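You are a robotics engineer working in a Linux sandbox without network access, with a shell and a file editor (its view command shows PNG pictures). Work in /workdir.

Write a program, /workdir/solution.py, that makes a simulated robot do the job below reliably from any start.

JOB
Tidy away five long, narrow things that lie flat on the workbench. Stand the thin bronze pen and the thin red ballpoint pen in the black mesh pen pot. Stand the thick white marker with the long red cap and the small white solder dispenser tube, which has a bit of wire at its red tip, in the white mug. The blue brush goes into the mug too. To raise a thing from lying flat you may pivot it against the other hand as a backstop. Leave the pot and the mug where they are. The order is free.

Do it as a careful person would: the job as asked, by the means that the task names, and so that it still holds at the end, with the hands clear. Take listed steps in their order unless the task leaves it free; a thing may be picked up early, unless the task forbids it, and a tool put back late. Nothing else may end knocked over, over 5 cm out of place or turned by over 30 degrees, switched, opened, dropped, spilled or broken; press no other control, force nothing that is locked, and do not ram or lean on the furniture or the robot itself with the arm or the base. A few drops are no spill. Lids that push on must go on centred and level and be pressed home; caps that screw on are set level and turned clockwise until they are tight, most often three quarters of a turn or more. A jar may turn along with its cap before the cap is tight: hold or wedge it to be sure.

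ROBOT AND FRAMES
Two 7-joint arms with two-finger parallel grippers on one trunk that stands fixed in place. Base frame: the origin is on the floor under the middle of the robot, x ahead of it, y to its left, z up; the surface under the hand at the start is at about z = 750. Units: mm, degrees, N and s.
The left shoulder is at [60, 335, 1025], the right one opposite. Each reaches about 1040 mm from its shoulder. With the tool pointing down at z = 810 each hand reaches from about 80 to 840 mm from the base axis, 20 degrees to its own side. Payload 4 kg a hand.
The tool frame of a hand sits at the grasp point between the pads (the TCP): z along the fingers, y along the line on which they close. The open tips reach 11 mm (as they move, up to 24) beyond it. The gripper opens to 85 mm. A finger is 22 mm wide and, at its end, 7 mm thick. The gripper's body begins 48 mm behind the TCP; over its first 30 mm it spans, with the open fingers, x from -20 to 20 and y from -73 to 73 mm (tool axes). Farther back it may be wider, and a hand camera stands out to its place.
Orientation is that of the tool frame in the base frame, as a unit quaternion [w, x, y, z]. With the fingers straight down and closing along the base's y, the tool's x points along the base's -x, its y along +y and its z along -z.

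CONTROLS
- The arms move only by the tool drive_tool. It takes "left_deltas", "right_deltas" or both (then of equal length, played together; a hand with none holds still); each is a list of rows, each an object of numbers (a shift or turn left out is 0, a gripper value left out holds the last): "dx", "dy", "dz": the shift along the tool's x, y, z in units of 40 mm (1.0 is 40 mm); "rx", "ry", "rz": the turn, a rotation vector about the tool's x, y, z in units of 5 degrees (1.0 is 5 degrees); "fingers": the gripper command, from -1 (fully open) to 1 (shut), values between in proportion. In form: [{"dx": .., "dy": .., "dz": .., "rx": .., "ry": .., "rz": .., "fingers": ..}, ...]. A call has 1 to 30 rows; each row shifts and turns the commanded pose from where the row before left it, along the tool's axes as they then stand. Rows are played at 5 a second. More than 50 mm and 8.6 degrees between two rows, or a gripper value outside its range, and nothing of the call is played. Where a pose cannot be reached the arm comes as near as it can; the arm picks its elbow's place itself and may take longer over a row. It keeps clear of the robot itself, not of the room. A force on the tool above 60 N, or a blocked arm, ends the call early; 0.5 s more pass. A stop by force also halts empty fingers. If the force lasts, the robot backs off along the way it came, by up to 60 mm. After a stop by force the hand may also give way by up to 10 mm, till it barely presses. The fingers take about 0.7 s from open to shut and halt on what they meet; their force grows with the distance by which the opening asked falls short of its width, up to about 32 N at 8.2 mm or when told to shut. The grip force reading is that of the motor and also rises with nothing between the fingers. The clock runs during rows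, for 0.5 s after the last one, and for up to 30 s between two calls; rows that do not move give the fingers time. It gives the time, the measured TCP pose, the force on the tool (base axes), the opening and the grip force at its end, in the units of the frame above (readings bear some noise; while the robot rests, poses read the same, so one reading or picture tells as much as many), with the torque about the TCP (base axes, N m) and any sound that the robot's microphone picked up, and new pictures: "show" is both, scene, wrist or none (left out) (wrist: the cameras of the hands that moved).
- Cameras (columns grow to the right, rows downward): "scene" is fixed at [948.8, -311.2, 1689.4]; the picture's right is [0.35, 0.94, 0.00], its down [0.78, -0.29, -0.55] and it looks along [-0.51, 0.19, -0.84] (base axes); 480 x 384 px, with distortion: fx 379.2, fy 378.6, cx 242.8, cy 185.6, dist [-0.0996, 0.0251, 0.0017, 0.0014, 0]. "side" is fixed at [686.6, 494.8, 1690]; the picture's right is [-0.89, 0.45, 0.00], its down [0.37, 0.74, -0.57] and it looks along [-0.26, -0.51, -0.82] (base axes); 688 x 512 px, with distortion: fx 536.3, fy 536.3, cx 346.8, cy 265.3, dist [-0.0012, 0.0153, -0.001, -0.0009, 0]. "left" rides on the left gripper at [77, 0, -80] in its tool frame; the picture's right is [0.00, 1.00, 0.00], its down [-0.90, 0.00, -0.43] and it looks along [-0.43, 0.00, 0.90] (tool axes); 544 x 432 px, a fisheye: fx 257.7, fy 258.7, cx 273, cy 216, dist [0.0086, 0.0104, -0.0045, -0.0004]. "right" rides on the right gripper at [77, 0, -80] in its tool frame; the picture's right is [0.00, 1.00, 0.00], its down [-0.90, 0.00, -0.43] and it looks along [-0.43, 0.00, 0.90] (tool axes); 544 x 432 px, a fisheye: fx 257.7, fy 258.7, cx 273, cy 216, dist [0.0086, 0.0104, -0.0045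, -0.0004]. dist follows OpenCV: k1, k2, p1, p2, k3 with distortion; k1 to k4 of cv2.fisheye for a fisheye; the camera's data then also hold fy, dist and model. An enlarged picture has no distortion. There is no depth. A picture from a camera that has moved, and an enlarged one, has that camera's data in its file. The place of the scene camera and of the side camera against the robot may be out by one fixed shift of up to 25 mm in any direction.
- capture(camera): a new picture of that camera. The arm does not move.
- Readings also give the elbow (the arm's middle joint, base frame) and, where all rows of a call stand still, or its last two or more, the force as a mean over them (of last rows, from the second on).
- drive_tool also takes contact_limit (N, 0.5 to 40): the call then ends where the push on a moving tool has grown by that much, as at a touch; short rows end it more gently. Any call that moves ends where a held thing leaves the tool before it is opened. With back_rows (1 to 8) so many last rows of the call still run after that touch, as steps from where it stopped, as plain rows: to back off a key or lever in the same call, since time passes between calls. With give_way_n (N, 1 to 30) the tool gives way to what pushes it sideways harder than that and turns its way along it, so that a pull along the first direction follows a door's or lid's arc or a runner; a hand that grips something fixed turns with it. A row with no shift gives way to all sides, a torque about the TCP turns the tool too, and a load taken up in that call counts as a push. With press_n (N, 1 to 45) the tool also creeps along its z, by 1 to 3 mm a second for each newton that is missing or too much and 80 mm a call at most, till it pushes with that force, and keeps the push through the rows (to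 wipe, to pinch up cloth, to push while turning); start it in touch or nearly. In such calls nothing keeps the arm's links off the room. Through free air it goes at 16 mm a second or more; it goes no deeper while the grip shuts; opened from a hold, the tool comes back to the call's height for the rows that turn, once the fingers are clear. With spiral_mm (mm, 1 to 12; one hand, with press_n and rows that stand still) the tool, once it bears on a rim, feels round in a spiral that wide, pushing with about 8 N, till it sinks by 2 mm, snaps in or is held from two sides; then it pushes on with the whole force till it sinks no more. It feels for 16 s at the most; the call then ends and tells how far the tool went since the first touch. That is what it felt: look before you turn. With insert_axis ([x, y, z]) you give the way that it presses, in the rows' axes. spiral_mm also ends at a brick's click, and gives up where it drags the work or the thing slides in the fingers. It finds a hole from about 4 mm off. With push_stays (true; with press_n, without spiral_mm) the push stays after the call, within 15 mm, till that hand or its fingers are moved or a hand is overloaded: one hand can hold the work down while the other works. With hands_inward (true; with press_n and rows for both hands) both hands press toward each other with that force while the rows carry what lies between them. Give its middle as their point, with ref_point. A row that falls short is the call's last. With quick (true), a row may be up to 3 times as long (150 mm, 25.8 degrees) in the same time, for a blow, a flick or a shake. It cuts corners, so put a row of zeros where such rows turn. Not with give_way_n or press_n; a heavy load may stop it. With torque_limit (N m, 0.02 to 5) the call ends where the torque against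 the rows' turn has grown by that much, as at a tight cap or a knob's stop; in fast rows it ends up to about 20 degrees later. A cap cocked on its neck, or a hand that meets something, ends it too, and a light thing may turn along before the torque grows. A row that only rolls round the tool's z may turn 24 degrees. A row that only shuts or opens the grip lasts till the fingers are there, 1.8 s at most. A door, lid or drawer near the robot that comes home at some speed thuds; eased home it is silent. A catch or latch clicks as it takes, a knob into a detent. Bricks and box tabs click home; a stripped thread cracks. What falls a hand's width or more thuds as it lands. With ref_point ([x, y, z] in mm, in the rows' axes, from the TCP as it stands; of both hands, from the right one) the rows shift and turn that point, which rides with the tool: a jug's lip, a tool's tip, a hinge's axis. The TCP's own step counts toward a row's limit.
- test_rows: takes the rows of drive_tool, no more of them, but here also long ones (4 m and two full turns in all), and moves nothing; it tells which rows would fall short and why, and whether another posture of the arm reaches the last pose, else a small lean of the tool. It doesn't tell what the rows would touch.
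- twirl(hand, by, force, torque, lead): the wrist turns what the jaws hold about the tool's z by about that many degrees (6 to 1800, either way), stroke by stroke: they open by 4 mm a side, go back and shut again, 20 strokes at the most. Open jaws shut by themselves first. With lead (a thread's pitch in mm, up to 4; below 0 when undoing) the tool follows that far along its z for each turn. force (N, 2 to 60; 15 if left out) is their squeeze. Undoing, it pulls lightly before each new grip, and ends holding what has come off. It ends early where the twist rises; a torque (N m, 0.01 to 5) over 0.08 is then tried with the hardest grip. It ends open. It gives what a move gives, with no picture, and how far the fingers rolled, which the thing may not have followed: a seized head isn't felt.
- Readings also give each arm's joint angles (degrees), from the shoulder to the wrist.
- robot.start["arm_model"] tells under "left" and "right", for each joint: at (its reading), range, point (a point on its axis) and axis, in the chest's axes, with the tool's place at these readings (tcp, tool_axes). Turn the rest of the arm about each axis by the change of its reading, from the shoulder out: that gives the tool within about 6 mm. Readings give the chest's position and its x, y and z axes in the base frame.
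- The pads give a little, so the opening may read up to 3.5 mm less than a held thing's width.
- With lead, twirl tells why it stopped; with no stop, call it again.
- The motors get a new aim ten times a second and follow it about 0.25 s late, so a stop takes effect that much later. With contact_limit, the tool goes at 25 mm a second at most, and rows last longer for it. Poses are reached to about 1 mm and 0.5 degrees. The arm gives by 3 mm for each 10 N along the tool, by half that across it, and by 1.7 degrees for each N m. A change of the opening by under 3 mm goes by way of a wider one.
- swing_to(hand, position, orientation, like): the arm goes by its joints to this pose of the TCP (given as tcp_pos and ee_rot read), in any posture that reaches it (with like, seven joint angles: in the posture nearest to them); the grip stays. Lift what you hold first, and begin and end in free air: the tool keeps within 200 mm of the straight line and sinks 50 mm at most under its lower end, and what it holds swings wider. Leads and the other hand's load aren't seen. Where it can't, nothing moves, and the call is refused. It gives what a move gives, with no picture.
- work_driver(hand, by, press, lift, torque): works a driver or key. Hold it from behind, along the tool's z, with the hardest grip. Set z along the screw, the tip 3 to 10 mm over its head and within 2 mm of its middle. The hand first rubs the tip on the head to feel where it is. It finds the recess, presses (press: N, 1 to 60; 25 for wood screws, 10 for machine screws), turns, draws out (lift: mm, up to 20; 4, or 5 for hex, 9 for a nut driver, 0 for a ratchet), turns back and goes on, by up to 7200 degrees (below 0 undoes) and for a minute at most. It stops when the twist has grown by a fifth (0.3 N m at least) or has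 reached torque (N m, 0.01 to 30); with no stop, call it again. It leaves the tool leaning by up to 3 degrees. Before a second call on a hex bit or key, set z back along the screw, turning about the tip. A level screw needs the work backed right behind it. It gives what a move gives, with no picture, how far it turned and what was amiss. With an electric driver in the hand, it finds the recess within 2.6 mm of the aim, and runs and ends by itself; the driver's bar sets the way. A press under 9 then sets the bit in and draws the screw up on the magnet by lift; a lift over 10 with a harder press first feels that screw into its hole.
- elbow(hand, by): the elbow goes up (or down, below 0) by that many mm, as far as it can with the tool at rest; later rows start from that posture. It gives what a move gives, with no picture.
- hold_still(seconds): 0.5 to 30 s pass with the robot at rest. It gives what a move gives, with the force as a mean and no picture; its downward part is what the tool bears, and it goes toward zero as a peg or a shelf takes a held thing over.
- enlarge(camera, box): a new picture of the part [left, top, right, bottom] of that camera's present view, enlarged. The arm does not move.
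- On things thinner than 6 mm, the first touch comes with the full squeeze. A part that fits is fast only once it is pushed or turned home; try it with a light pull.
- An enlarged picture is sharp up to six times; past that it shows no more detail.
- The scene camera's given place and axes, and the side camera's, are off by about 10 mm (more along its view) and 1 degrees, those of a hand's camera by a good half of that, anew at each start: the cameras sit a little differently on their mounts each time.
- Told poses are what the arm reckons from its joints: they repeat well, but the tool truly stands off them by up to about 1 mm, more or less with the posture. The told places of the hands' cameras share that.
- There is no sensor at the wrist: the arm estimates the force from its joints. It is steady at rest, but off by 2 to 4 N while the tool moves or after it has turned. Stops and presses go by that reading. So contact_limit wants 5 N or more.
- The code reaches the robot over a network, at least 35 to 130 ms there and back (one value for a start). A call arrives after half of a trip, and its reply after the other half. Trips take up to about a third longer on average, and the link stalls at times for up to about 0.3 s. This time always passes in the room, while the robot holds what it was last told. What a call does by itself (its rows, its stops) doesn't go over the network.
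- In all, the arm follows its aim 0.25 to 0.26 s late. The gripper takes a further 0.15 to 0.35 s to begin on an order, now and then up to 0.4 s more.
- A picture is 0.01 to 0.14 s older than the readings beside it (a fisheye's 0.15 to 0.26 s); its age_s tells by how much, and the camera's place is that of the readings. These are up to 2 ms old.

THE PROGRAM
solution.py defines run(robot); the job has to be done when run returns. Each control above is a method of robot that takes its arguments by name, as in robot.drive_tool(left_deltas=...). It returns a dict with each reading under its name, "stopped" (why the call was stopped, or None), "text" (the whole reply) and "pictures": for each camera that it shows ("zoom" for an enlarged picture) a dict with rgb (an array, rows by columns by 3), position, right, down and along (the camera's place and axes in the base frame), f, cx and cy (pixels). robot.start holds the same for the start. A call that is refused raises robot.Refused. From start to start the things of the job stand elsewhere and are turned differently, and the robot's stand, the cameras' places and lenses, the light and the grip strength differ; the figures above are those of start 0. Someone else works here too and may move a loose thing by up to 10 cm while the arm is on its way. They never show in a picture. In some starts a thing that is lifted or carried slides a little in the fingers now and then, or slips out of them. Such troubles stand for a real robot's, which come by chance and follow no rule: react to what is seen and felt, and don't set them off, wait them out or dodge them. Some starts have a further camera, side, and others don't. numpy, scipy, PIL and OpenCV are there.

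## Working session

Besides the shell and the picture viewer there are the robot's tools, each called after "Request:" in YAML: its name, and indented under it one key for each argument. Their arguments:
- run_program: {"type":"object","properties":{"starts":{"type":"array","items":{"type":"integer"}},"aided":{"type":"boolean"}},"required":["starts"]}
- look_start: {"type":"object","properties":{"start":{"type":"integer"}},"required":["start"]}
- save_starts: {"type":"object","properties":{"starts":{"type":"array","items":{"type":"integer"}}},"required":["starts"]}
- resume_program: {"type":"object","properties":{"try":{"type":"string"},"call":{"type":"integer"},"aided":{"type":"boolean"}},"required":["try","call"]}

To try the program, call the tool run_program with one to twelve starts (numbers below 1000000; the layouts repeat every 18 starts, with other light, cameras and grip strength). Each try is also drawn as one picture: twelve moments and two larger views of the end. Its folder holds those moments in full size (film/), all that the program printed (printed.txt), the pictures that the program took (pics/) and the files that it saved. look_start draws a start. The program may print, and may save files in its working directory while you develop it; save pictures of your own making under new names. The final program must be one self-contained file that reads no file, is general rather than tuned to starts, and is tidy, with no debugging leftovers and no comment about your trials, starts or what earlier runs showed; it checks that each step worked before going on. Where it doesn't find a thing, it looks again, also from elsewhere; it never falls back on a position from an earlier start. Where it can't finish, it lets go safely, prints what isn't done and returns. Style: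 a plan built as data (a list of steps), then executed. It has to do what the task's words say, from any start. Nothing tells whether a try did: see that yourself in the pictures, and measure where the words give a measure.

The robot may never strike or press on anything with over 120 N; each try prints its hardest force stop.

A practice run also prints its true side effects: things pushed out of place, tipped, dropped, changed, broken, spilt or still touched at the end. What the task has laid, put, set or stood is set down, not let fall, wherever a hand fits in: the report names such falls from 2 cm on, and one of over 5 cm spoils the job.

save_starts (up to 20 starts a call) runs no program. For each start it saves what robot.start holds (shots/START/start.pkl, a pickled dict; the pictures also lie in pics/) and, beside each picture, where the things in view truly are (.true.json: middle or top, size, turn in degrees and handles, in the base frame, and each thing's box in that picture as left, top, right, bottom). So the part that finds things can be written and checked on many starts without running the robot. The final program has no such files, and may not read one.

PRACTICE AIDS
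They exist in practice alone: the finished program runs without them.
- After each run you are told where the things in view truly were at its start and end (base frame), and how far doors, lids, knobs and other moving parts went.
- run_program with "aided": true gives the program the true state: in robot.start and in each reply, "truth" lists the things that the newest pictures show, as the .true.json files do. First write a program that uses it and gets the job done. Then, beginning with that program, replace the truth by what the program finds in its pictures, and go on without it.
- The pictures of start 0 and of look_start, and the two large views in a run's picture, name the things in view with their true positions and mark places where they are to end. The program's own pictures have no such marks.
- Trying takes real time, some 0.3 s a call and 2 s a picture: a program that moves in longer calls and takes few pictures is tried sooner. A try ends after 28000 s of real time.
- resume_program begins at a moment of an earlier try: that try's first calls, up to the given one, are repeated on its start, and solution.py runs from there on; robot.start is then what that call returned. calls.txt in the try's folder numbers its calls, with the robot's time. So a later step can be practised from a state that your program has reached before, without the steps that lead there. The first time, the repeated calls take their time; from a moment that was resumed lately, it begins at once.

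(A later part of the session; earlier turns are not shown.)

Request:
run_program:
  starts: [100,102,105,111,117,112]
  aided: false

```text
start 100: the program ran to its end; ended at 762 s after 347 calls; force stops 0; side effects: none; picture: runs/015_start100/film.png
truly, at the start (base frame, mm): bronze pen middle [763.0, -430.0, 755.0], turned -43.0 degrees; pen pot middle [559.0, 53.0, 799.0], turned -43.0 degrees; pen middle [425.0, 60.0, 755.0], turned -90.0 degrees; antistatic brush middle [617.0, 469.0, 756.0], turned 113.0 degrees; mug middle [516.0, -136.0, 799.0], turned -65.0 degrees; marker pen middle [420.0, 326.0, 759.0], turned 93.0 degrees; solder wire dispenser middle [548.0, 140.0, 758.0], turned -90.0 degrees; red test probe middle [481.0, -280.0, 756.0], turned -87.0 degrees; cartridge fuse middle [695.0, 100.0, 753.0], turned -11.0 degrees; black test probe middle [510.0, -267.0, 756.0], turned -85.0 degrees; soldering iron cord middle [771.0, 262.0, 757.0]; leather desk pad middle [574.0, -138.0, 751.0], turned -179.0 degrees; blue hook-up wire middle [563.0, -284.0, 782.0]; red hook-up wire middle [568.0, -286.0, 784.0]
truly, at the end (base frame, mm): bronze pen middle [551.0, 42.0, 813.0], turned -33.0 degrees; pen pot middle [558.0, 51.0, 799.0], turned -43.0 degrees; pen middle [574.0, 35.0, 822.0], turned -48.0 degrees; antistatic brush middle [488.0, -129.0, 818.0], turned -116.0 degrees; mug middle [516.0, -136.0, 799.0], turned -65.0 degrees; marker pen middle [506.0, -127.0, 824.0], turned -118.0 degrees; solder wire dispenser middle [497.0, -141.0, 820.0], turned 172.0 degrees; probe needle seven middle [467.0, -491.0, 789.0], slid to -0.0 (shut 0.0, open 12.0); red test lead middle [452.0, -626.0, 759.0]; probe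 needle six middle [483.0, -495.0, 790.0], slid to -0.0 (shut 0.0, open 12.0); space key middle [315.0, -792.0, 763.0], slid to -0.0 (shut 0.0, open 2.0); probe needle five middle [491.0, -494.0, 789.0], slid to -0.0 (shut 0.0, open 12.0); altgr key middle [259.0, -800.0, 763.0], slid to -0.0 (shut 0.0, open 2.0); menu key middle [240.0, -802.0, 763.0], slid to -0.0 (shut 0.0, open 2.0); alt key middle [374.0, -784.0, 763.0], slid to -0.0 (shut 0.0, open 2.0); n key middle [304.0, -814.0, 765.0], slid to -0.0 (shut 0.0, open 2.0)
truly, parts that move: needle point one turns from 0 (shut) to -6 (open) degrees: 0.2 at the start, 0.2 to 0.2 on the way, 0.2 at the end; needle point three turns from 0 (shut) to -6 (open) degrees: 0.2 at the start, 0.2 to 0.2 on the way, 0.2 at the end; needle post one turns from 0 (shut) to 9 (open) degrees: 0 at the start, 0 to 0 on the way, 0 at the end; needle post two turns from 0 (shut) to 25 (open) degrees: 0 at the start, 0 to 0 on the way, 0 at the end; ribbon cable turns from 0 (shut) to 80 (open) degrees: -0 at the start, -0 to -0 on the way, -0 at the end; ribbon cable turns from 0 (shut) to 80 (open) degrees: 0 at the start, 0 to 0 on the way, 0 at the end; ribbon cable turns from 0 (shut) to 80 (open) degrees: 0 at the start, 0 to 0 on the way, 0 at the end; needle post seven turns from 0 (shut) to 25 (open) degrees: 0 at the start, 0 to 0 on the way, 0 at the end
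Done: the marker stands in the mug.
Done: the brush stands in the mug.
Not sure: the solder tube was let go in the mug, but could not be seen there.
Done: the red pen stands in the pot.
Done: the bronze pen stands in the pot.

start 102: the program ran to its end; ended at 631 s after 295 calls; force stops 0; side effects: none; picture: runs/015_start102/film.png
truly, at the start (base frame, mm): bronze pen middle [763.0, -430.0, 755.0], turned -43.0 degrees; pen pot middle [576.0, 51.0, 799.0], turned -38.0 degrees; pen middle [425.0, 38.0, 755.0], turned 131.0 degrees; antistatic brush middle [523.0, 446.0, 756.0], turned -117.0 degrees; mug middle [652.0, -77.0, 799.0], turned 16.0 degrees; marker pen middle [440.0, 230.0, 759.0], turned -90.0 degrees; solder wire dispenser middle [548.0, 140.0, 758.0], turned -90.0 degrees
truly, at the end (base frame, mm): bronze pen middle [595.0, 58.0, 819.0], turned 89.0 degrees; pen pot middle [576.0, 51.0, 799.0], turned -38.0 degrees; pen middle [572.0, 30.0, 821.0], turned -101.0 degrees; antistatic brush middle [616.0, -111.0, 829.0], turned -94.0 degrees; mug middle [652.0, -77.0, 799.0], turned 16.0 degrees; marker pen middle [626.0, -70.0, 826.0], turned -60.0 degrees; solder wire dispenser middle [636.0, -84.0, 821.0], turned -173.0 degrees; probe needle seven middle [467.0, -491.0, 789.0], slid to -0.0 (shut 0.0, open 12.0); red test lead middle [452.0, -626.0, 759.0]; probe needle six middle [483.0, -495.0, 790.0], slid to -0.0 (shut 0.0, open 12.0); space key middle [315.0, -792.0, 763.0], slid to -0.0 (shut 0.0, open 2.0); probe needle five middle [491.0, -494.0, 789.0], slid to -0.0 (shut 0.0, open 12.0); altgr key middle [259.0, -800.0, 763.0], slid to -0.0 (shut 0.0, open 2.0); menu key middle [240.0, -802.0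, 763.0], slid to -0.0 (shut 0.0, open 2.0); alt key middle [374.0, -784.0, 763.0], slid to -0.0 (shut 0.0, open 2.0); n key middle [304.0, -814.0, 765.0], slid to -0.0 (shut 0.0, open 2.0)
truly, parts that move: needle post one turns from 0 (shut) to 9 (open) degrees: 0 at the start, 0 to 0 on the way, 0 at the end; needle post two turns from 0 (shut) to 25 (open) degrees: 0 at the start, 0 to 0 on the way, 0 at the end; needle post three turns from 0 (shut) to 25 (open) degrees: 0 at the start, 0 to 0 on the way, 0 at the end; probe needle four slides from 0 (shut) to 12 (open) mm: 0 at the start, 0 to 0 on the way, 0 at the end; ribbon cable turns from 0 (shut) to 80 (open) degrees: -0 at the start, -0 to -0 on the way, 0 at the end; ribbon cable turns from 0 (shut) to 80 (open) degrees: 0 at the start, 0 to 0 on the way, 0 at the end; needle post seven turns from 0 (shut) to 25 (open) degrees: 0 at the start, 0 to 0 on the way, 0 at the end; needle post six turns from 0 (shut) to 25 (open) degrees: 0 at the start, 0 to 0 on the way, 0 at the end
Done: the marker stands in the mug.
Done: the brush stands in the mug.
Done: the solder tube stands in the mug.
Done: the red pen stands in the pot.
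Done: the bronze pen stands in the pot.

start 105: the program ran to its end; ended at 686 s after 323 calls; force stops 0; side effects: none; picture: runs/015_start105/film.png
truly, at the start (base frame, mm): bronze pen middle [763.0, -430.0, 755.0], turned -43.0 degrees; pen pot middle [769.0, -64.0, 799.0], turned 90.0 degrees; pen middle [443.0, 49.0, 755.0], turned -93.0 degrees; antistatic brush middle [425.0, 217.0, 756.0], turned -55.0 degrees; mug middle [478.0, -120.0, 799.0], turned -58.0 degrees; marker pen middle [446.0, 327.0, 759.0], turned -7.0 degrees; solder wire dispenser middle [548.0, 140.0, 758.0], turned -90.0 degrees; red test probe middle [481.0, -280.0, 756.0], turned -87.0 degrees; black test probe middle [510.0, -267.0, 756.0], turned -85.0 degrees
truly, at the end (base frame, mm): bronze pen middle [789.0, -58.0, 819.0], turned 102.0 degrees; pen pot middle [769.0, -64.0, 799.0], turned 90.0 degrees; pen middle [746.0, -66.0, 822.0], turned 178.0 degrees; antistatic brush middle [466.0, -127.0, 818.0], turned -142.0 degrees; mug middle [478.0, -120.0, 799.0], turned -58.0 degrees; marker pen middle [458.0, -104.0, 820.0], turned -149.0 degrees; solder wire dispenser middle [453.0, -122.0, 820.0], turned 174.0 degrees; probe needle seven middle [467.0, -491.0, 789.0], slid to -0.0 (shut 0.0, open 12.0); red test lead middle [452.0, -626.0, 759.0]; probe needle six middle [483.0, -495.0, 790.0], slid to -0.0 (shut 0.0, open 12.0); space key middle [315.0, -792.0, 763.0], slid to -0.0 (shut 0.0, open 2.0); probe needle five middle [491.0, -494.0, 789.0], slid to -0.0 (shut 0.0, open 12.0); altgr key middle [259.0, -800.0, 763.0], slid to -0.0 (shut 0.0, open 2.0); menu key middle [240.0, -802.0, 763.0], slid to -0.0 (shut 0.0, open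 2.0); alt key middle [374.0, -784.0, 763.0], slid to -0.0 (shut 0.0, open 2.0); n key middle [304.0, -814.0, 765.0], slid to -0.0 (shut 0.0, open 2.0)
truly, parts that move: needle point two turns from 0 (shut) to -6 (open) degrees: 0.2 at the start, 0.2 to 0.2 on the way, 0.2 at the end; needle post one turns from 0 (shut) to 9 (open) degrees: 0 at the start, 0 to 0 on the way, 0 at the end; needle post two turns from 0 (shut) to 25 (open) degrees: 0 at the start, 0 to 0 on the way, 0 at the end; needle post three turns from 0 (shut) to 25 (open) degrees: 0 at the start, 0 to 0 on the way, 0 at the end; ribbon cable turns from 0 (shut) to 80 (open) degrees: -0 at the start, -0 to -0 on the way, 0 at the end; ribbon cable turns from 0 (shut) to 80 (open) degrees: 0 at the start, 0 to 0 on the way, 0 at the end; needle post seven turns from 0 (shut) to 25 (open) degrees: 0 at the start, 0 to 0 on the way, 0 at the end; needle post six turns from 0 (shut) to 25 (open) degrees: 0 at the start, 0 to 0 on the way, 0 at the end
Done: the marker stands in the mug.
Done: the brush stands in the mug.
Done: the solder tube stands in the mug.
Done: the red pen stands in the pot.
Done: the bronze pen stands in the pot.

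start 111: the program ran to its end; ended at 822 s after 404 calls; force stops 0; side effects: none; picture: runs/015_start111/film.png
truly, at the start (base frame, mm): bronze pen middle [663.0, -430.0, 755.0], turned -43.0 degrees; pen pot middle [395.0, 29.0, 799.0], turned 103.0 degrees; pen middle [325.0, 60.0, 755.0], turned -90.0 degrees; antistatic brush middle [504.0, 235.0, 756.0], turned 72.0 degrees; mug middle [393.0, -140.0, 799.0], turned 67.0 degrees; marker pen middle [320.0, 290.0, 759.0], turned -47.0 degrees; solder wire dispenser middle [448.0, 140.0, 758.0], turned -90.0 degrees; red hook-up wire middle [468.0, -286.0, 784.0]; blue hook-up wire middle [463.0, -284.0, 782.0]; black hook-up wire middle [470.0, -287.0, 781.0]; debug adapter middle [516.0, -213.0, 766.0], turned 180.0 degrees; leather desk pad middle [474.0, -138.0, 751.0], turned -179.0 degrees; orange hook-up wire middle [475.0, -288.0, 778.0]; ribbon cable middle [514.0, -237.0, 766.0], turned to -0.0 degrees (shut 0.0, open 80.0); teal hook-up wire middle [478.0, -289.0, 775.0]; ribbon cable middle [514.0, -254.0, 768.0], turned to 0.0 degrees (shut 0.0, open 80.0)
truly, at the end (base frame, mm): bronze pen middle [414.0, 21.0, 819.0], turned 91.0 degrees; pen pot middle [395.0, 29.0, 799.0], turned 103.0 degrees; pen middle [407.0, 48.0, 822.0], turned 50.0 degrees; antistatic brush middle [405.0, -163.0, 819.0], turned 28.0 degrees; mug middle [393.0, -140.0, 799.0], turned 67.0 degrees; marker pen middle [394.0, -138.0, 826.0], turned -117.0 degrees; solder wire dispenser middle [381.0, -154.0, 821.0], turned 153.0 degrees; probe needle seven middle [367.0, -491.0, 789.0], slid to -0.0 (shut 0.0, open 12.0); probe needle six middle [383.0, -495.0, 790.0], slid to -0.0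 (shut 0.0, open 12.0); probe needle five middle [391.0, -494.0, 789.0], slid to -0.0 (shut 0.0, open 12.0); red test lead middle [352.0, -626.0, 759.0]; test lead clip middle [436.0, -515.0, 797.0], turned 176.0 degrees; probe needle three middle [420.0, -506.0, 790.0], slid to 0.0 (shut 0.0, open 4.0); needle post seven middle [381.0, -454.0, 787.0], turned to 0.0 degrees (shut 0.0, open 25.0); needle post six middle [395.0, -455.0, 787.0], turned to 0.0 degrees (shut 0.0, open 25.0); needle post five middle [409.0, -456.0, 787.0], turned to 0.0 degrees (shut 0.0, open 25.0)
truly, parts that move: ribbon cable turns from 0 (shut) to 80 (open) degrees: -0 at the start, -0 to -0 on the way, 0 at the end; ribbon cable turns from 0 (shut) to 80 (open) degrees: 0 at the start, 0 to 0 on the way, 0 at the end; ribbon cable turns from 0 (shut) to 80 (open) degrees: -0 at the start, -0.2 to -0 on the way, 0 at the end; ribbon cable turns from 0 (shut) to 80 (open) degrees: -0.2 at the start, -0.2 to -0.2 on the way, -0.2 at the end; ribbon cable turns from 0 (shut) to 80 (open) degrees: 0.1 at the start, 0.1 to 0.2 on the way, 0.2 at the end; ribbon cable turns from 0 (shut) to 80 (open) degrees: -0.1 at the start, -0.1 to -0.1 on the way, -0.1 at the end; ribbon cable turns from 0 (shut) to 80 (open) degrees: -0 at the start, -0 to -0 on the way, -0 at the end; ribbon cable turns from 0 (shut) to 80 (open) degrees: 0 at the start, 0 to 0 on the way, 0 at the end
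Trying again: the solder tube is not in the fingers
Trying again: the bronze pen is not in the fingers
Done: the marker stands in the mug.
Done: the brush stands in the mug.
Done: the solder tube stands in the mug.
Done: the red pen stands in the pot.
Done: the bronze pen stands in the pot.

start 117: the program ran to its end; ended at 716 s after 347 calls; force stops 0; side effects: none; picture: runs/015_start117/film.png
truly, at the start (base frame, mm): bronze pen middle [713.0, -480.0, 755.0], turned -43.0 degrees; pen pot middle [712.0, -118.0, 799.0], turned -96.0 degrees; pen middle [387.0, -39.0, 755.0], turned -9.0 degrees; antistatic brush middle [568.0, 365.0, 756.0], turned 37.0 degrees; mug middle [493.0, -176.0, 799.0], turned 175.0 degrees; marker pen middle [440.0, 194.0, 759.0], turned 73.0 degrees; solder wire dispenser middle [498.0, 90.0, 758.0], turned -90.0 degrees; probe needle seven middle [417.0, -541.0, 789.0], slid to -0.0 (shut 0.0, open 12.0); probe needle six middle [433.0, -545.0, 790.0], slid to -0.0 (shut 0.0, open 12.0); probe needle five middle [441.0, -544.0, 789.0], slid to -0.0 (shut 0.0, open 12.0); needle post seven middle [431.0, -504.0, 787.0], turned to 0.0 degrees (shut 0.0, open 25.0); needle post six middle [445.0, -505.0, 787.0], turned to 0.0 degrees (shut 0.0, open 25.0); test lead clip middle [486.0, -565.0, 797.0], turned 176.0 degrees; needle post five middle [459.0, -506.0, 787.0], turned to 0.0 degrees (shut 0.0, open 25.0); probe needle four middle [472.0, -504.0, 789.0], slid to 0.0 (shut 0.0, open 12.0); needle post four middle [474.0, -507.0, 787.0], turned to 0.0 degrees (shut 0.0, open 25.0)
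truly, at the end (base frame, mm): bronze pen middle [715.0, -119.0, 808.0], turned -96.0 degrees; pen pot middle [713.0, -118.0, 799.0], turned -96.0 degrees; pen middle [727.0, -131.0, 818.0], turned -31.0 degrees; antistatic brush middle [524.0, -200.0, 826.0], turned 69.0 degrees; mug middle [493.0, -176.0, 799.0], turned 175.0 degrees; marker pen middle [502.0, -181.0, 820.0], turned -123.0 degrees; solder wire dispenser middle [515.0, -200.0, 819.0], turned -128.0 degrees; probe needle seven middle [417.0, -541.0, 789.0], slid to -0.0 (shut 0.0, open 12.0); probe needle six middle [433.0, -545.0, 790.0], slid to -0.0 (shut 0.0, open 12.0); probe needle five middle [441.0, -544.0, 789.0], slid to -0.0 (shut 0.0, open 12.0); needle post seven middle [431.0, -504.0, 787.0], turned to 0.0 degrees (shut 0.0, open 25.0); needle post six middle [445.0, -505.0, 787.0], turned to 0.0 degrees (shut 0.0, open 25.0); probe needle three middle [470.0, -556.0, 790.0], slid to 0.0 (shut 0.0, open 4.0); test lead clip middle [486.0, -565.0, 797.0], turned 176.0 degrees; red test lead middle [402.0, -676.0, 759.0]; needle post five middle [459.0, -506.0, 787.0], turned to 0.0 degrees (shut 0.0, open 25.0)
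truly, parts that move: probe needle seven slides from 0 (shut) to 12 (open) mm: -0 at the start, -0 to -0 on the way, -0 at the end; probe needle six slides from 0 (shut) to 12 (open) mm: -0 at the start, -0 to -0 on the way, -0 at the end; probe needle five slides from 0 (shut) to 12 (open) mm: -0 at the start, -0 to -0 on the way, -0 at the end; needle post seven turns from 0 (shut) to 25 (open) degrees: 0 at the start, 0 to 0 on the way, 0 at the end; needle post six turns from 0 (shut) to 25 (open) degrees: 0 at the start, 0 to 0 on the way, 0 at the end; needle post five turns from 0 (shut) to 25 (open) degrees: 0 at the start, 0 to 0 on the way, 0 at the end; probe needle four slides from 0 (shut) to 12 (open) mm: 0 at the start, 0 to 0 on the way, 0 at the end; needle post four turns from 0 (shut) to 25 (open) degrees: 0 at the start, 0 to 0 on the way, 0 at the end
Trying again: the left hand did not get there: stopped in row 11 (left hand): the held thing left the tool; the commanded pose is now the measured one
Done: the marker stands in the mug.
Done: the brush stands in the mug.
Done: the solder tube stands in the mug.
Done: the red pen stands in the pot.
Done: the bronze pen stands in the pot.

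start 112: the program ran to its end; ended at 711 s after 345 calls; force stops 0; side effects: none; picture: runs/015_start112/film.png
truly, at the start (base frame, mm): bronze pen middle [663.0, -430.0, 755.0], turned -43.0 degrees; pen pot middle [526.0, 33.0, 799.0], turned 6.0 degrees; pen middle [286.0, 2.0, 755.0], turned 88.0 degrees; antistatic brush middle [463.0, 351.0, 756.0], turned 148.0 degrees; mug middle [392.0, -104.0, 799.0], turned -77.0 degrees; marker pen middle [339.0, 167.0, 759.0], turned 97.0 degrees; solder wire dispenser middle [448.0, 140.0, 758.0], turned -90.0 degrees; leather desk pad middle [474.0, -138.0, 751.0], turned -179.0 degrees; red hook-up wire middle [468.0, -286.0, 784.0]; blue hook-up wire middle [463.0, -284.0, 782.0]; debug adapter middle [516.0, -213.0, 766.0], turned 180.0 degrees; black hook-up wire middle [470.0, -287.0, 781.0]; ribbon cable middle [514.0, -237.0, 766.0], turned to -0.0 degrees (shut 0.0, open 80.0); orange hook-up wire middle [475.0, -288.0, 778.0]; ribbon cable middle [514.0, -254.0, 768.0], turned to 0.0 degrees (shut 0.0, open 80.0); teal hook-up wire middle [478.0, -289.0, 775.0]
truly, at the end (base frame, mm): bronze pen middle [521.0, 42.0, 813.0], turned -151.0 degrees; pen pot middle [526.0, 33.0, 799.0], turned 6.0 degrees; pen middle [506.0, 21.0, 822.0], turned -144.0 degrees; antistatic brush middle [386.0, -104.0, 820.0], turned 108.0 degrees; mug middle [392.0, -104.0, 799.0], turned -77.0 degrees; marker pen middle [371.0, -100.0, 826.0], turned -131.0 degrees; solder wire dispenser middle [408.0, -78.0, 819.0], turned -39.0 degrees; probe needle seven middle [367.0, -491.0, 789.0], slid to -0.0 (shut 0.0, open 12.0); probe needle six middle [383.0, -495.0, 790.0], slid to -0.0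 (shut 0.0, open 12.0); probe needle five middle [391.0, -494.0, 789.0], slid to -0.0 (shut 0.0, open 12.0); red test lead middle [352.0, -626.0, 759.0]; test lead clip middle [436.0, -515.0, 797.0], turned 176.0 degrees; probe needle three middle [420.0, -506.0, 790.0], slid to 0.0 (shut 0.0, open 4.0); needle post seven middle [381.0, -454.0, 787.0], turned to 0.0 degrees (shut 0.0, open 25.0); needle post six middle [395.0, -455.0, 787.0], turned to 0.0 degrees (shut 0.0, open 25.0); needle post five middle [409.0, -456.0, 787.0], turned to 0.0 degrees (shut 0.0, open 25.0)
truly, parts that move: ribbon cable turns from 0 (shut) to 80 (open) degrees: -0 at the start, -0 to -0 on the way, -0 at the end; ribbon cable turns from 0 (shut) to 80 (open) degrees: 0 at the start, 0 to 0 on the way, 0 at the end; ribbon cable turns from 0 (shut) to 80 (open) degrees: -0 at the start, -0.2 to -0 on the way, -0 at the end; ribbon cable turns from 0 (shut) to 80 (open) degrees: -0.2 at the start, -0.2 to -0.2 on the way, -0.2 at the end; ribbon cable turns from 0 (shut) to 80 (open) degrees: 0.1 at the start, 0.1 to 0.2 on the way, 0.2 at the end; ribbon cable turns from 0 (shut) to 80 (open) degrees: -0.1 at the start, -0.1 to -0.1 on the way, -0.1 at the end; ribbon cable turns from 0 (shut) to 80 (open) degrees: -0 at the start, -0 to -0 on the way, -0 at the end; ribbon cable turns from 0 (shut) to 80 (open) degrees: 0 at the start, 0 to 0 on the way, 0 at the end
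Trying again: the bronze pen is not where it was
Done: the marker stands in the mug.
Done: the brush stands in the mug.
Done: the solder tube stands in the mug.
Done: the red pen stands in the pot.
Done: the bronze pen stands in the pot.
```

```bash
cd /workdir; ls runs/015_start100/pics | tail -4; cat > dev/t44.py <<'E'
import sys,glob,cv2,numpy as np
rows=[]
for d in sorted(glob.glob(sys.argv[1])):
    Z=sorted(f for f in glob.glob(d+'/pics/*.png') if 'zoom' in f)[-6:]
    ims=[cv2.resize(cv2.imread(f),(230,230),interpolation=cv2.INTER_AREA) for f in Z]; ims+=[ims[0]*0]*(6-len(ims))
    r=np.hstack(ims); cv2.putText(r,d[5:],(2,12),0,.5,(0,0,0),3); cv2.putText(r,d[5:],(2,12),0,.5,(0,255,255),1); rows.append(r)
cv2.imwrite('v/a.png',np.vstack(rows))
E
python dev/t44.py 'runs/015_*'
```

```text
385_left.json
385_left.png
388_left.json
388_left.png
```

View /workdir/v/a.png

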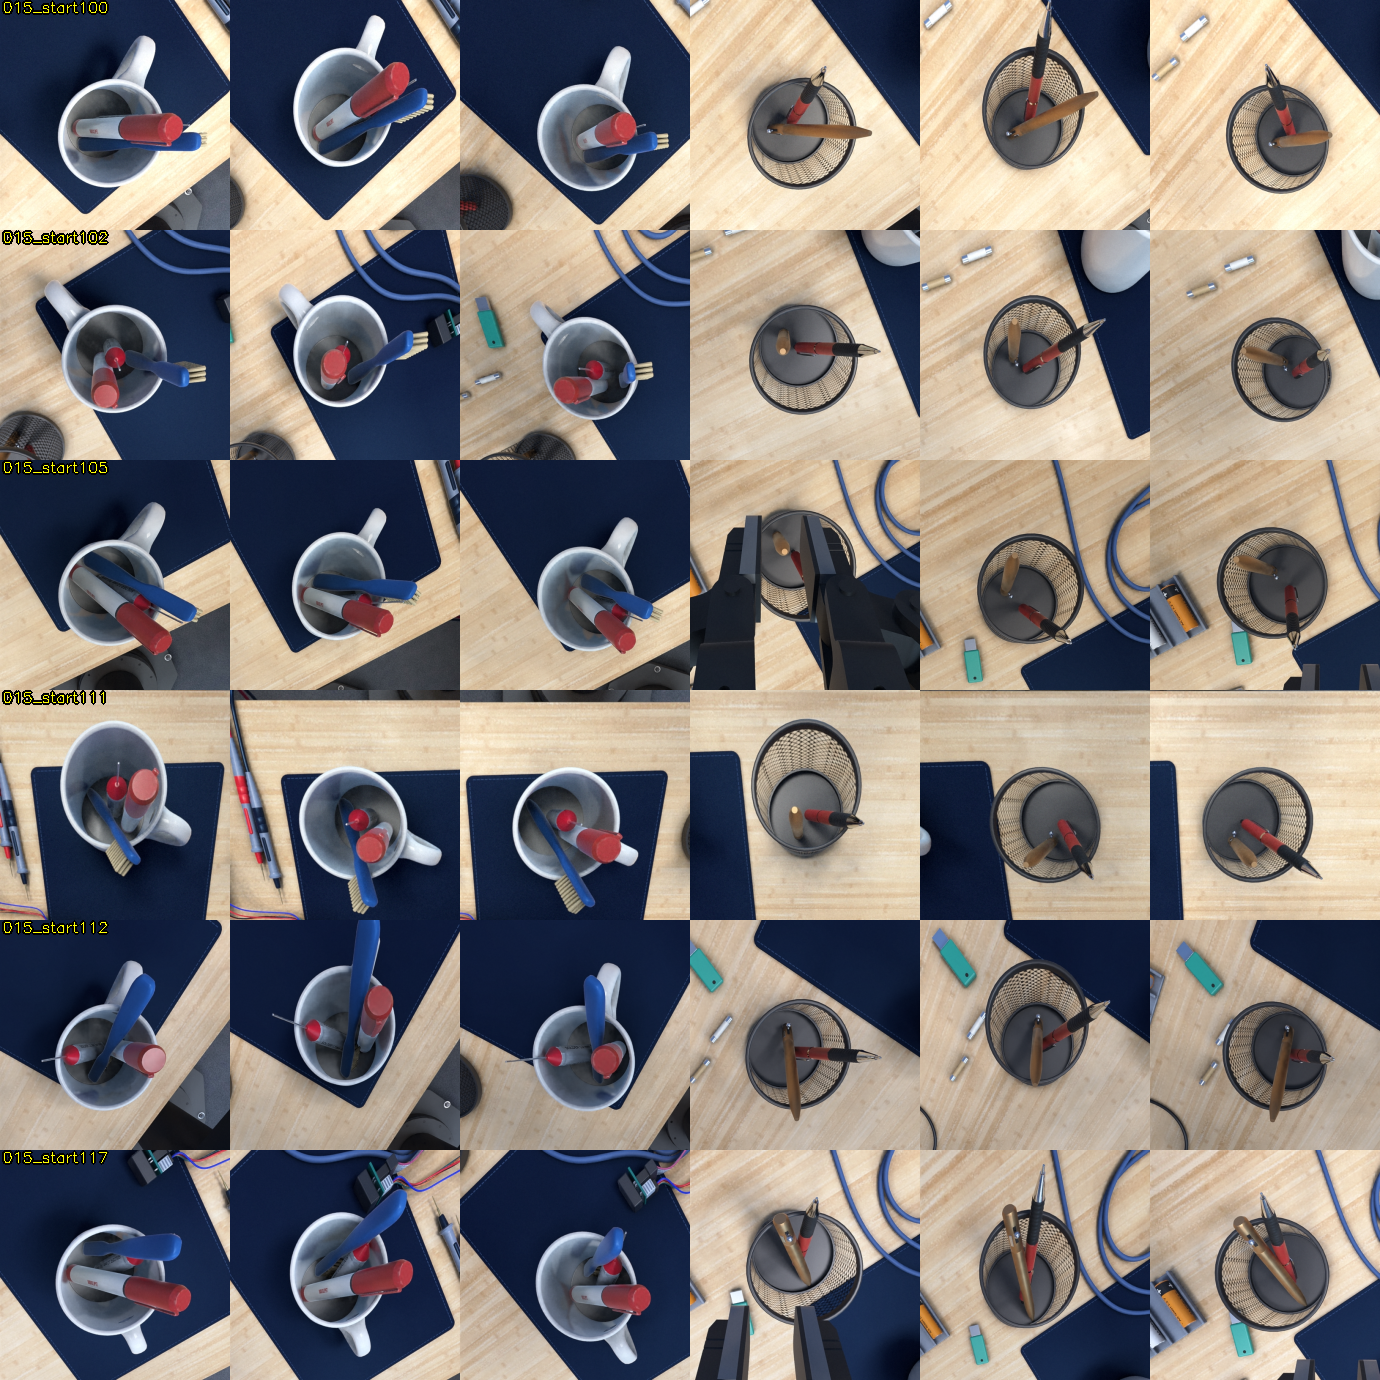

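Request:
run_program:
  starts: [101,103,104,106,107,113,108,109,110,114,115,116]
  aided: false

```text
start 101: the program did not end by itself; ended at 513 s after 258 calls; force stops 0; side effects: none; picture: runs/016_start101/film.png
truly, at the start (base frame, mm): bronze pen middle [713.0, -430.0, 755.0], turned -43.0 degrees; pen pot middle [478.0, 51.0, 799.0], turned 78.0 degrees; pen middle [342.0, 16.0, 755.0], turned -81.0 degrees; antistatic brush middle [531.0, 322.0, 756.0], turned 2.0 degrees; mug middle [436.0, -110.0, 799.0], turned -106.0 degrees; marker pen middle [383.0, 256.0, 759.0], turned -114.0 degrees; solder wire dispenser middle [498.0, 140.0, 758.0], turned -90.0 degrees; red test probe middle [431.0, -280.0, 756.0], turned -87.0 degrees; blue hook-up wire middle [513.0, -284.0, 782.0]; red hook-up wire middle [518.0, -286.0, 784.0]; black test probe middle [460.0, -267.0, 756.0], turned -85.0 degrees; leather desk pad middle [524.0, -138.0, 751.0], turned -179.0 degrees
truly, at the end (base frame, mm): bronze pen middle [713.0, -430.0, 755.0], turned -43.0 degrees; pen pot middle [478.0, 51.0, 799.0], turned 78.0 degrees; pen middle [342.0, 16.0, 755.0], turned -81.0 degrees; antistatic brush middle [432.0, -114.0, 818.0], turned -159.0 degrees; mug middle [436.0, -110.0, 799.0], turned -106.0 degrees; marker pen middle [444.0, -84.0, 821.0], turned 36.0 degrees; solder wire dispenser middle [462.0, -84.0, 820.0], turned 96.0 degrees; red test probe middle [431.0, -280.0, 756.0], turned -87.0 degrees; black test probe middle [460.0, -267.0, 756.0], turned -85.0 degrees; blue hook-up wire middle [513.0, -284.0, 782.0]; red hook-up wire middle [518.0, -286.0, 784.0]; black hook-up wire middle [520.0, -287.0, 781.0]; orange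 hook-up wire middle [525.0, -288.0, 778.0]; teal hook-up wire middle [528.0, -289.0, 775.0]; leather desk pad middle [524.0, -138.0, 751.0], turned -179.0 degrees; circuit board middle [486.0, -366.0, 786.0], turned 177.0 degrees
truly, parts that move: needle point one turns from 0 (shut) to -6 (open) degrees: 0.2 at the start, 0.2 to 0.2 on the way, 0.2 at the end; needle point two turns from 0 (shut) to -6 (open) degrees: 0.2 at the start, 0.2 to 0.2 on the way, 0.2 at the end; ribbon cable turns from 0 (shut) to 80 (open) degrees: 0.1 at the start, 0.1 to 0.2 on the way, 0.2 at the end; needle post one turns from 0 (shut) to 9 (open) degrees: 0 at the start, 0 to 0 on the way, 0 at the end; ribbon cable turns from 0 (shut) to 80 (open) degrees: -0.1 at the start, -0.1 to -0.1 on the way, -0.1 at the end; ribbon cable turns from 0 (shut) to 80 (open) degrees: -0.2 at the start, -0.2 to -0.2 on the way, -0.2 at the end; ribbon cable turns from 0 (shut) to 80 (open) degrees: -0 at the start, -0 to -0 on the way, -0 at the end; ribbon cable turns from 0 (shut) to 80 (open) degrees: 0 at the start, 0 to 0 on the way, 0 at the end
Trying again: the solder tube is not where it was
Trying again: the brush is not in the fingers

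start 103: the program ran to its end; ended at 1168 s after 489 calls; force stops 0; side effects: none; picture: runs/016_start103/film.png
truly, at the start (base frame, mm): bronze pen middle [713.0, -430.0, 755.0], turned -43.0 degrees; pen pot middle [534.0, 55.0, 799.0], turned -89.0 degrees; pen middle [391.0, 45.0, 755.0], turned -28.0 degrees; antistatic brush middle [563.0, 433.0, 756.0], turned -8.0 degrees; mug middle [473.0, -149.0, 799.0], turned 86.0 degrees; marker pen middle [383.0, 320.0, 759.0], turned -31.0 degrees; solder wire dispenser middle [498.0, 140.0, 758.0], turned -90.0 degrees; leather desk pad middle [524.0, -138.0, 751.0], turned -179.0 degrees; cartridge fuse middle [645.0, 100.0, 753.0], turned -11.0 degrees; black test probe middle [460.0, -267.0, 756.0], turned -85.0 degrees; blue hook-up wire middle [513.0, -284.0, 782.0]; red test probe middle [431.0, -280.0, 756.0], turned -87.0 degrees; red hook-up wire middle [518.0, -286.0, 784.0]; black hook-up wire middle [520.0, -287.0, 781.0]
truly, at the end (base frame, mm): bronze pen middle [540.0, 55.0, 809.0], turned -135.0 degrees; pen pot middle [535.0, 54.0, 799.0], turned -90.0 degrees; pen middle [536.0, 45.0, 813.0], turned -48.0 degrees; antistatic brush middle [489.0, -173.0, 823.0], turned 127.0 degrees; mug middle [473.0, -149.0, 799.0], turned 86.0 degrees; marker pen middle [474.0, -183.0, 826.0], turned -144.0 degrees; solder wire dispenser middle [435.0, 199.0, 812.0], turned -102.0 degrees; probe needle seven middle [417.0, -491.0, 789.0], slid to -0.0 (shut 0.0, open 12.0); probe needle six middle [433.0, -495.0, 790.0], slid to -0.0 (shut 0.0, open 12.0); red test lead middle [402.0, -626.0, 759.0]; probe needle five middle [441.0, -494.0, 789.0], slid to -0.0 (shut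 0.0, open 12.0); probe needle three middle [470.0, -506.0, 790.0], slid to 0.0 (shut 0.0, open 4.0); needle post seven middle [431.0, -454.0, 787.0], turned to 0.0 degrees (shut 0.0, open 25.0); test lead clip middle [486.0, -515.0, 797.0], turned 176.0 degrees; needle post six middle [445.0, -455.0, 787.0], turned to 0.0 degrees (shut 0.0, open 25.0); probe needle two middle [488.0, -506.0, 790.0], slid to 0.0 (shut 0.0, open 4.0)
truly, parts that move: needle post one turns from 0 (shut) to 9 (open) degrees: 0 at the start, 0 to 0 on the way, 0 at the end; ribbon cable turns from 0 (shut) to 80 (open) degrees: 0.1 at the start, 0.1 to 0.2 on the way, 0.2 at the end; ribbon cable turns from 0 (shut) to 80 (open) degrees: -0.1 at the start, -0.1 to -0.1 on the way, -0.1 at the end; ribbon cable turns from 0 (shut) to 80 (open) degrees: -0.2 at the start, -0.2 to -0.2 on the way, -0.2 at the end; ribbon cable turns from 0 (shut) to 80 (open) degrees: -0 at the start, -0 to -0 on the way, -0 at the end; ribbon cable turns from 0 (shut) to 80 (open) degrees: -0 at the start, -0 to -0 on the way, -0 at the end; ribbon cable turns from 0 (shut) to 80 (open) degrees: 0 at the start, 0 to 0 on the way, 0 at the end; ribbon cable turns from 0 (shut) to 80 (open) degrees: 0 at the start, 0 to 0 on the way, 0 at the end
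Trying again: the solder tube is not in the fingers
Trying again: the solder tube is not in the fingers
Trying again: the left hand did not get there: stopped in row 1 (left hand): the held thing left the tool; the commanded pose is now the measured one
Trying again: the bronze pen is not in the fingers
Done: the marker stands in the mug.
Done: the brush stands in the mug.
Done: the solder tube stands in the mug.
Done: the red pen stands in the pot.
Done: the bronze pen stands in the pot.

start 104: the program did not end by itself; ended at 526 s after 246 calls; force stops 0; side effects: none; picture: runs/016_start104/film.png
truly, at the start (base frame, mm): bronze pen middle [663.0, -430.0, 755.0], turned -43.0 degrees; pen pot middle [526.0, 33.0, 799.0], turned 87.0 degrees; pen middle [366.0, 103.0, 755.0], turned 5.0 degrees; antistatic brush middle [427.0, 376.0, 756.0], turned -116.0 degrees; mug middle [433.0, -99.0, 799.0], turned -137.0 degrees; marker pen middle [320.0, 318.0, 759.0], turned 64.0 degrees; solder wire dispenser middle [448.0, 140.0, 758.0], turned -90.0 degrees; soldering iron cord middle [671.0, 262.0, 757.0]; red hook-up wire middle [468.0, -286.0, 784.0]; blue hook-up wire middle [463.0, -284.0, 782.0]; black hook-up wire middle [470.0, -287.0, 781.0]; cartridge fuse middle [595.0, 100.0, 753.0], turned -11.0 degrees; orange hook-up wire middle [475.0, -288.0, 778.0]; debug adapter middle [516.0, -213.0, 766.0], turned 180.0 degrees; leather desk pad middle [474.0, -138.0, 751.0], turned -179.0 degrees; ribbon cable middle [514.0, -237.0, 766.0], turned to -0.0 degrees (shut 0.0, open 80.0)
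truly, at the end (base frame, mm): bronze pen middle [663.0, -430.0, 755.0], turned -43.0 degrees; pen pot middle [526.0, 33.0, 799.0], turned 87.0 degrees; pen middle [537.0, 51.0, 820.0], turned 57.0 degrees; antistatic brush middle [446.0, -100.0, 819.0], turned 127.0 degrees; mug middle [433.0, -99.0, 799.0], turned -137.0 degrees; marker pen middle [430.0, -102.0, 826.0], turned -132.0 degrees; solder wire dispenser middle [467.0, -78.0, 819.0], turned -38.0 degrees; leather desk pad middle [474.0, -138.0, 751.0], turned -179.0 degrees; debug adapter middle [516.0, -213.0, 766.0], turned -180.0 degrees; ribbon cable middle [514.0, -237.0, 766.0], turned to 0.0 degrees (shut 0.0, open 80.0); ribbon cable middle [514.0, -254.0, 768.0], turned to 0.0 degrees (shut 0.0, open 80.0); cartridge fuse middle [595.0, 50.0, 753.0], turned -11.0 degrees; blue hook-up wire middle [463.0, -284.0, 782.0]; red hook-up wire middle [468.0, -286.0, 784.0]; black hook-up wire middle [470.0, -287.0, 781.0]; usb stick middle [639.0, 9.0, 754.0], turned -110.0 degrees
truly, parts that move: ribbon cable turns from 0 (shut) to 80 (open) degrees: -0 at the start, -0 to -0 on the way, 0 at the end; ribbon cable turns from 0 (shut) to 80 (open) degrees: -0 at the start, -0 to -0 on the way, 0 at the end; ribbon cable turns from 0 (shut) to 80 (open) degrees: 0 at the start, 0 to 0 on the way, 0 at the end; ribbon cable turns from 0 (shut) to 80 (open) degrees: -0.2 at the start, -0.2 to -0.2 on the way, -0.2 at the end; ribbon cable turns from 0 (shut) to 80 (open) degrees: 0.1 at the start, 0.1 to 0.2 on the way, 0.2 at the end; ribbon cable turns from 0 (shut) to 80 (open) degrees: -0.1 at the start, -0.1 to -0.1 on the way, -0.1 at the end; ribbon cable turns from 0 (shut) to 80 (open) degrees: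 -0 at the start, -0 to -0 on the way, -0 at the end; ribbon cable turns from 0 (shut) to 80 (open) degrees: 0 at the start, 0 to 0 on the way, 0 at the end
Trying again: the red pen is not in the fingers

start 106: the program did not end by itself; ended at 306 s after 159 calls; force stops 0; side effects: none; picture: runs/016_start106/film.png
truly, at the start (base frame, mm): bronze pen middle [713.0, -430.0, 755.0], turned -43.0 degrees; pen pot middle [563.0, 40.0, 799.0], turned 78.0 degrees; pen middle [375.0, 60.0, 755.0], turned -90.0 degrees; antistatic brush middle [546.0, 321.0, 756.0], turned 156.0 degrees; mug middle [435.0, -132.0, 799.0], turned -54.0 degrees; marker pen middle [351.0, 219.0, 759.0], turned -108.0 degrees; solder wire dispenser middle [498.0, 140.0, 758.0], turned -90.0 degrees; red hook-up wire middle [518.0, -286.0, 784.0]; blue hook-up wire middle [513.0, -284.0, 782.0]; black hook-up wire middle [520.0, -287.0, 781.0]; orange hook-up wire middle [525.0, -288.0, 778.0]; black test probe middle [460.0, -267.0, 756.0], turned -85.0 degrees; leather desk pad middle [524.0, -138.0, 751.0], turned -179.0 degrees; teal hook-up wire middle [528.0, -289.0, 775.0]; red test probe middle [431.0, -280.0, 756.0], turned -87.0 degrees; debug adapter middle [566.0, -213.0, 766.0], turned 180.0 degrees
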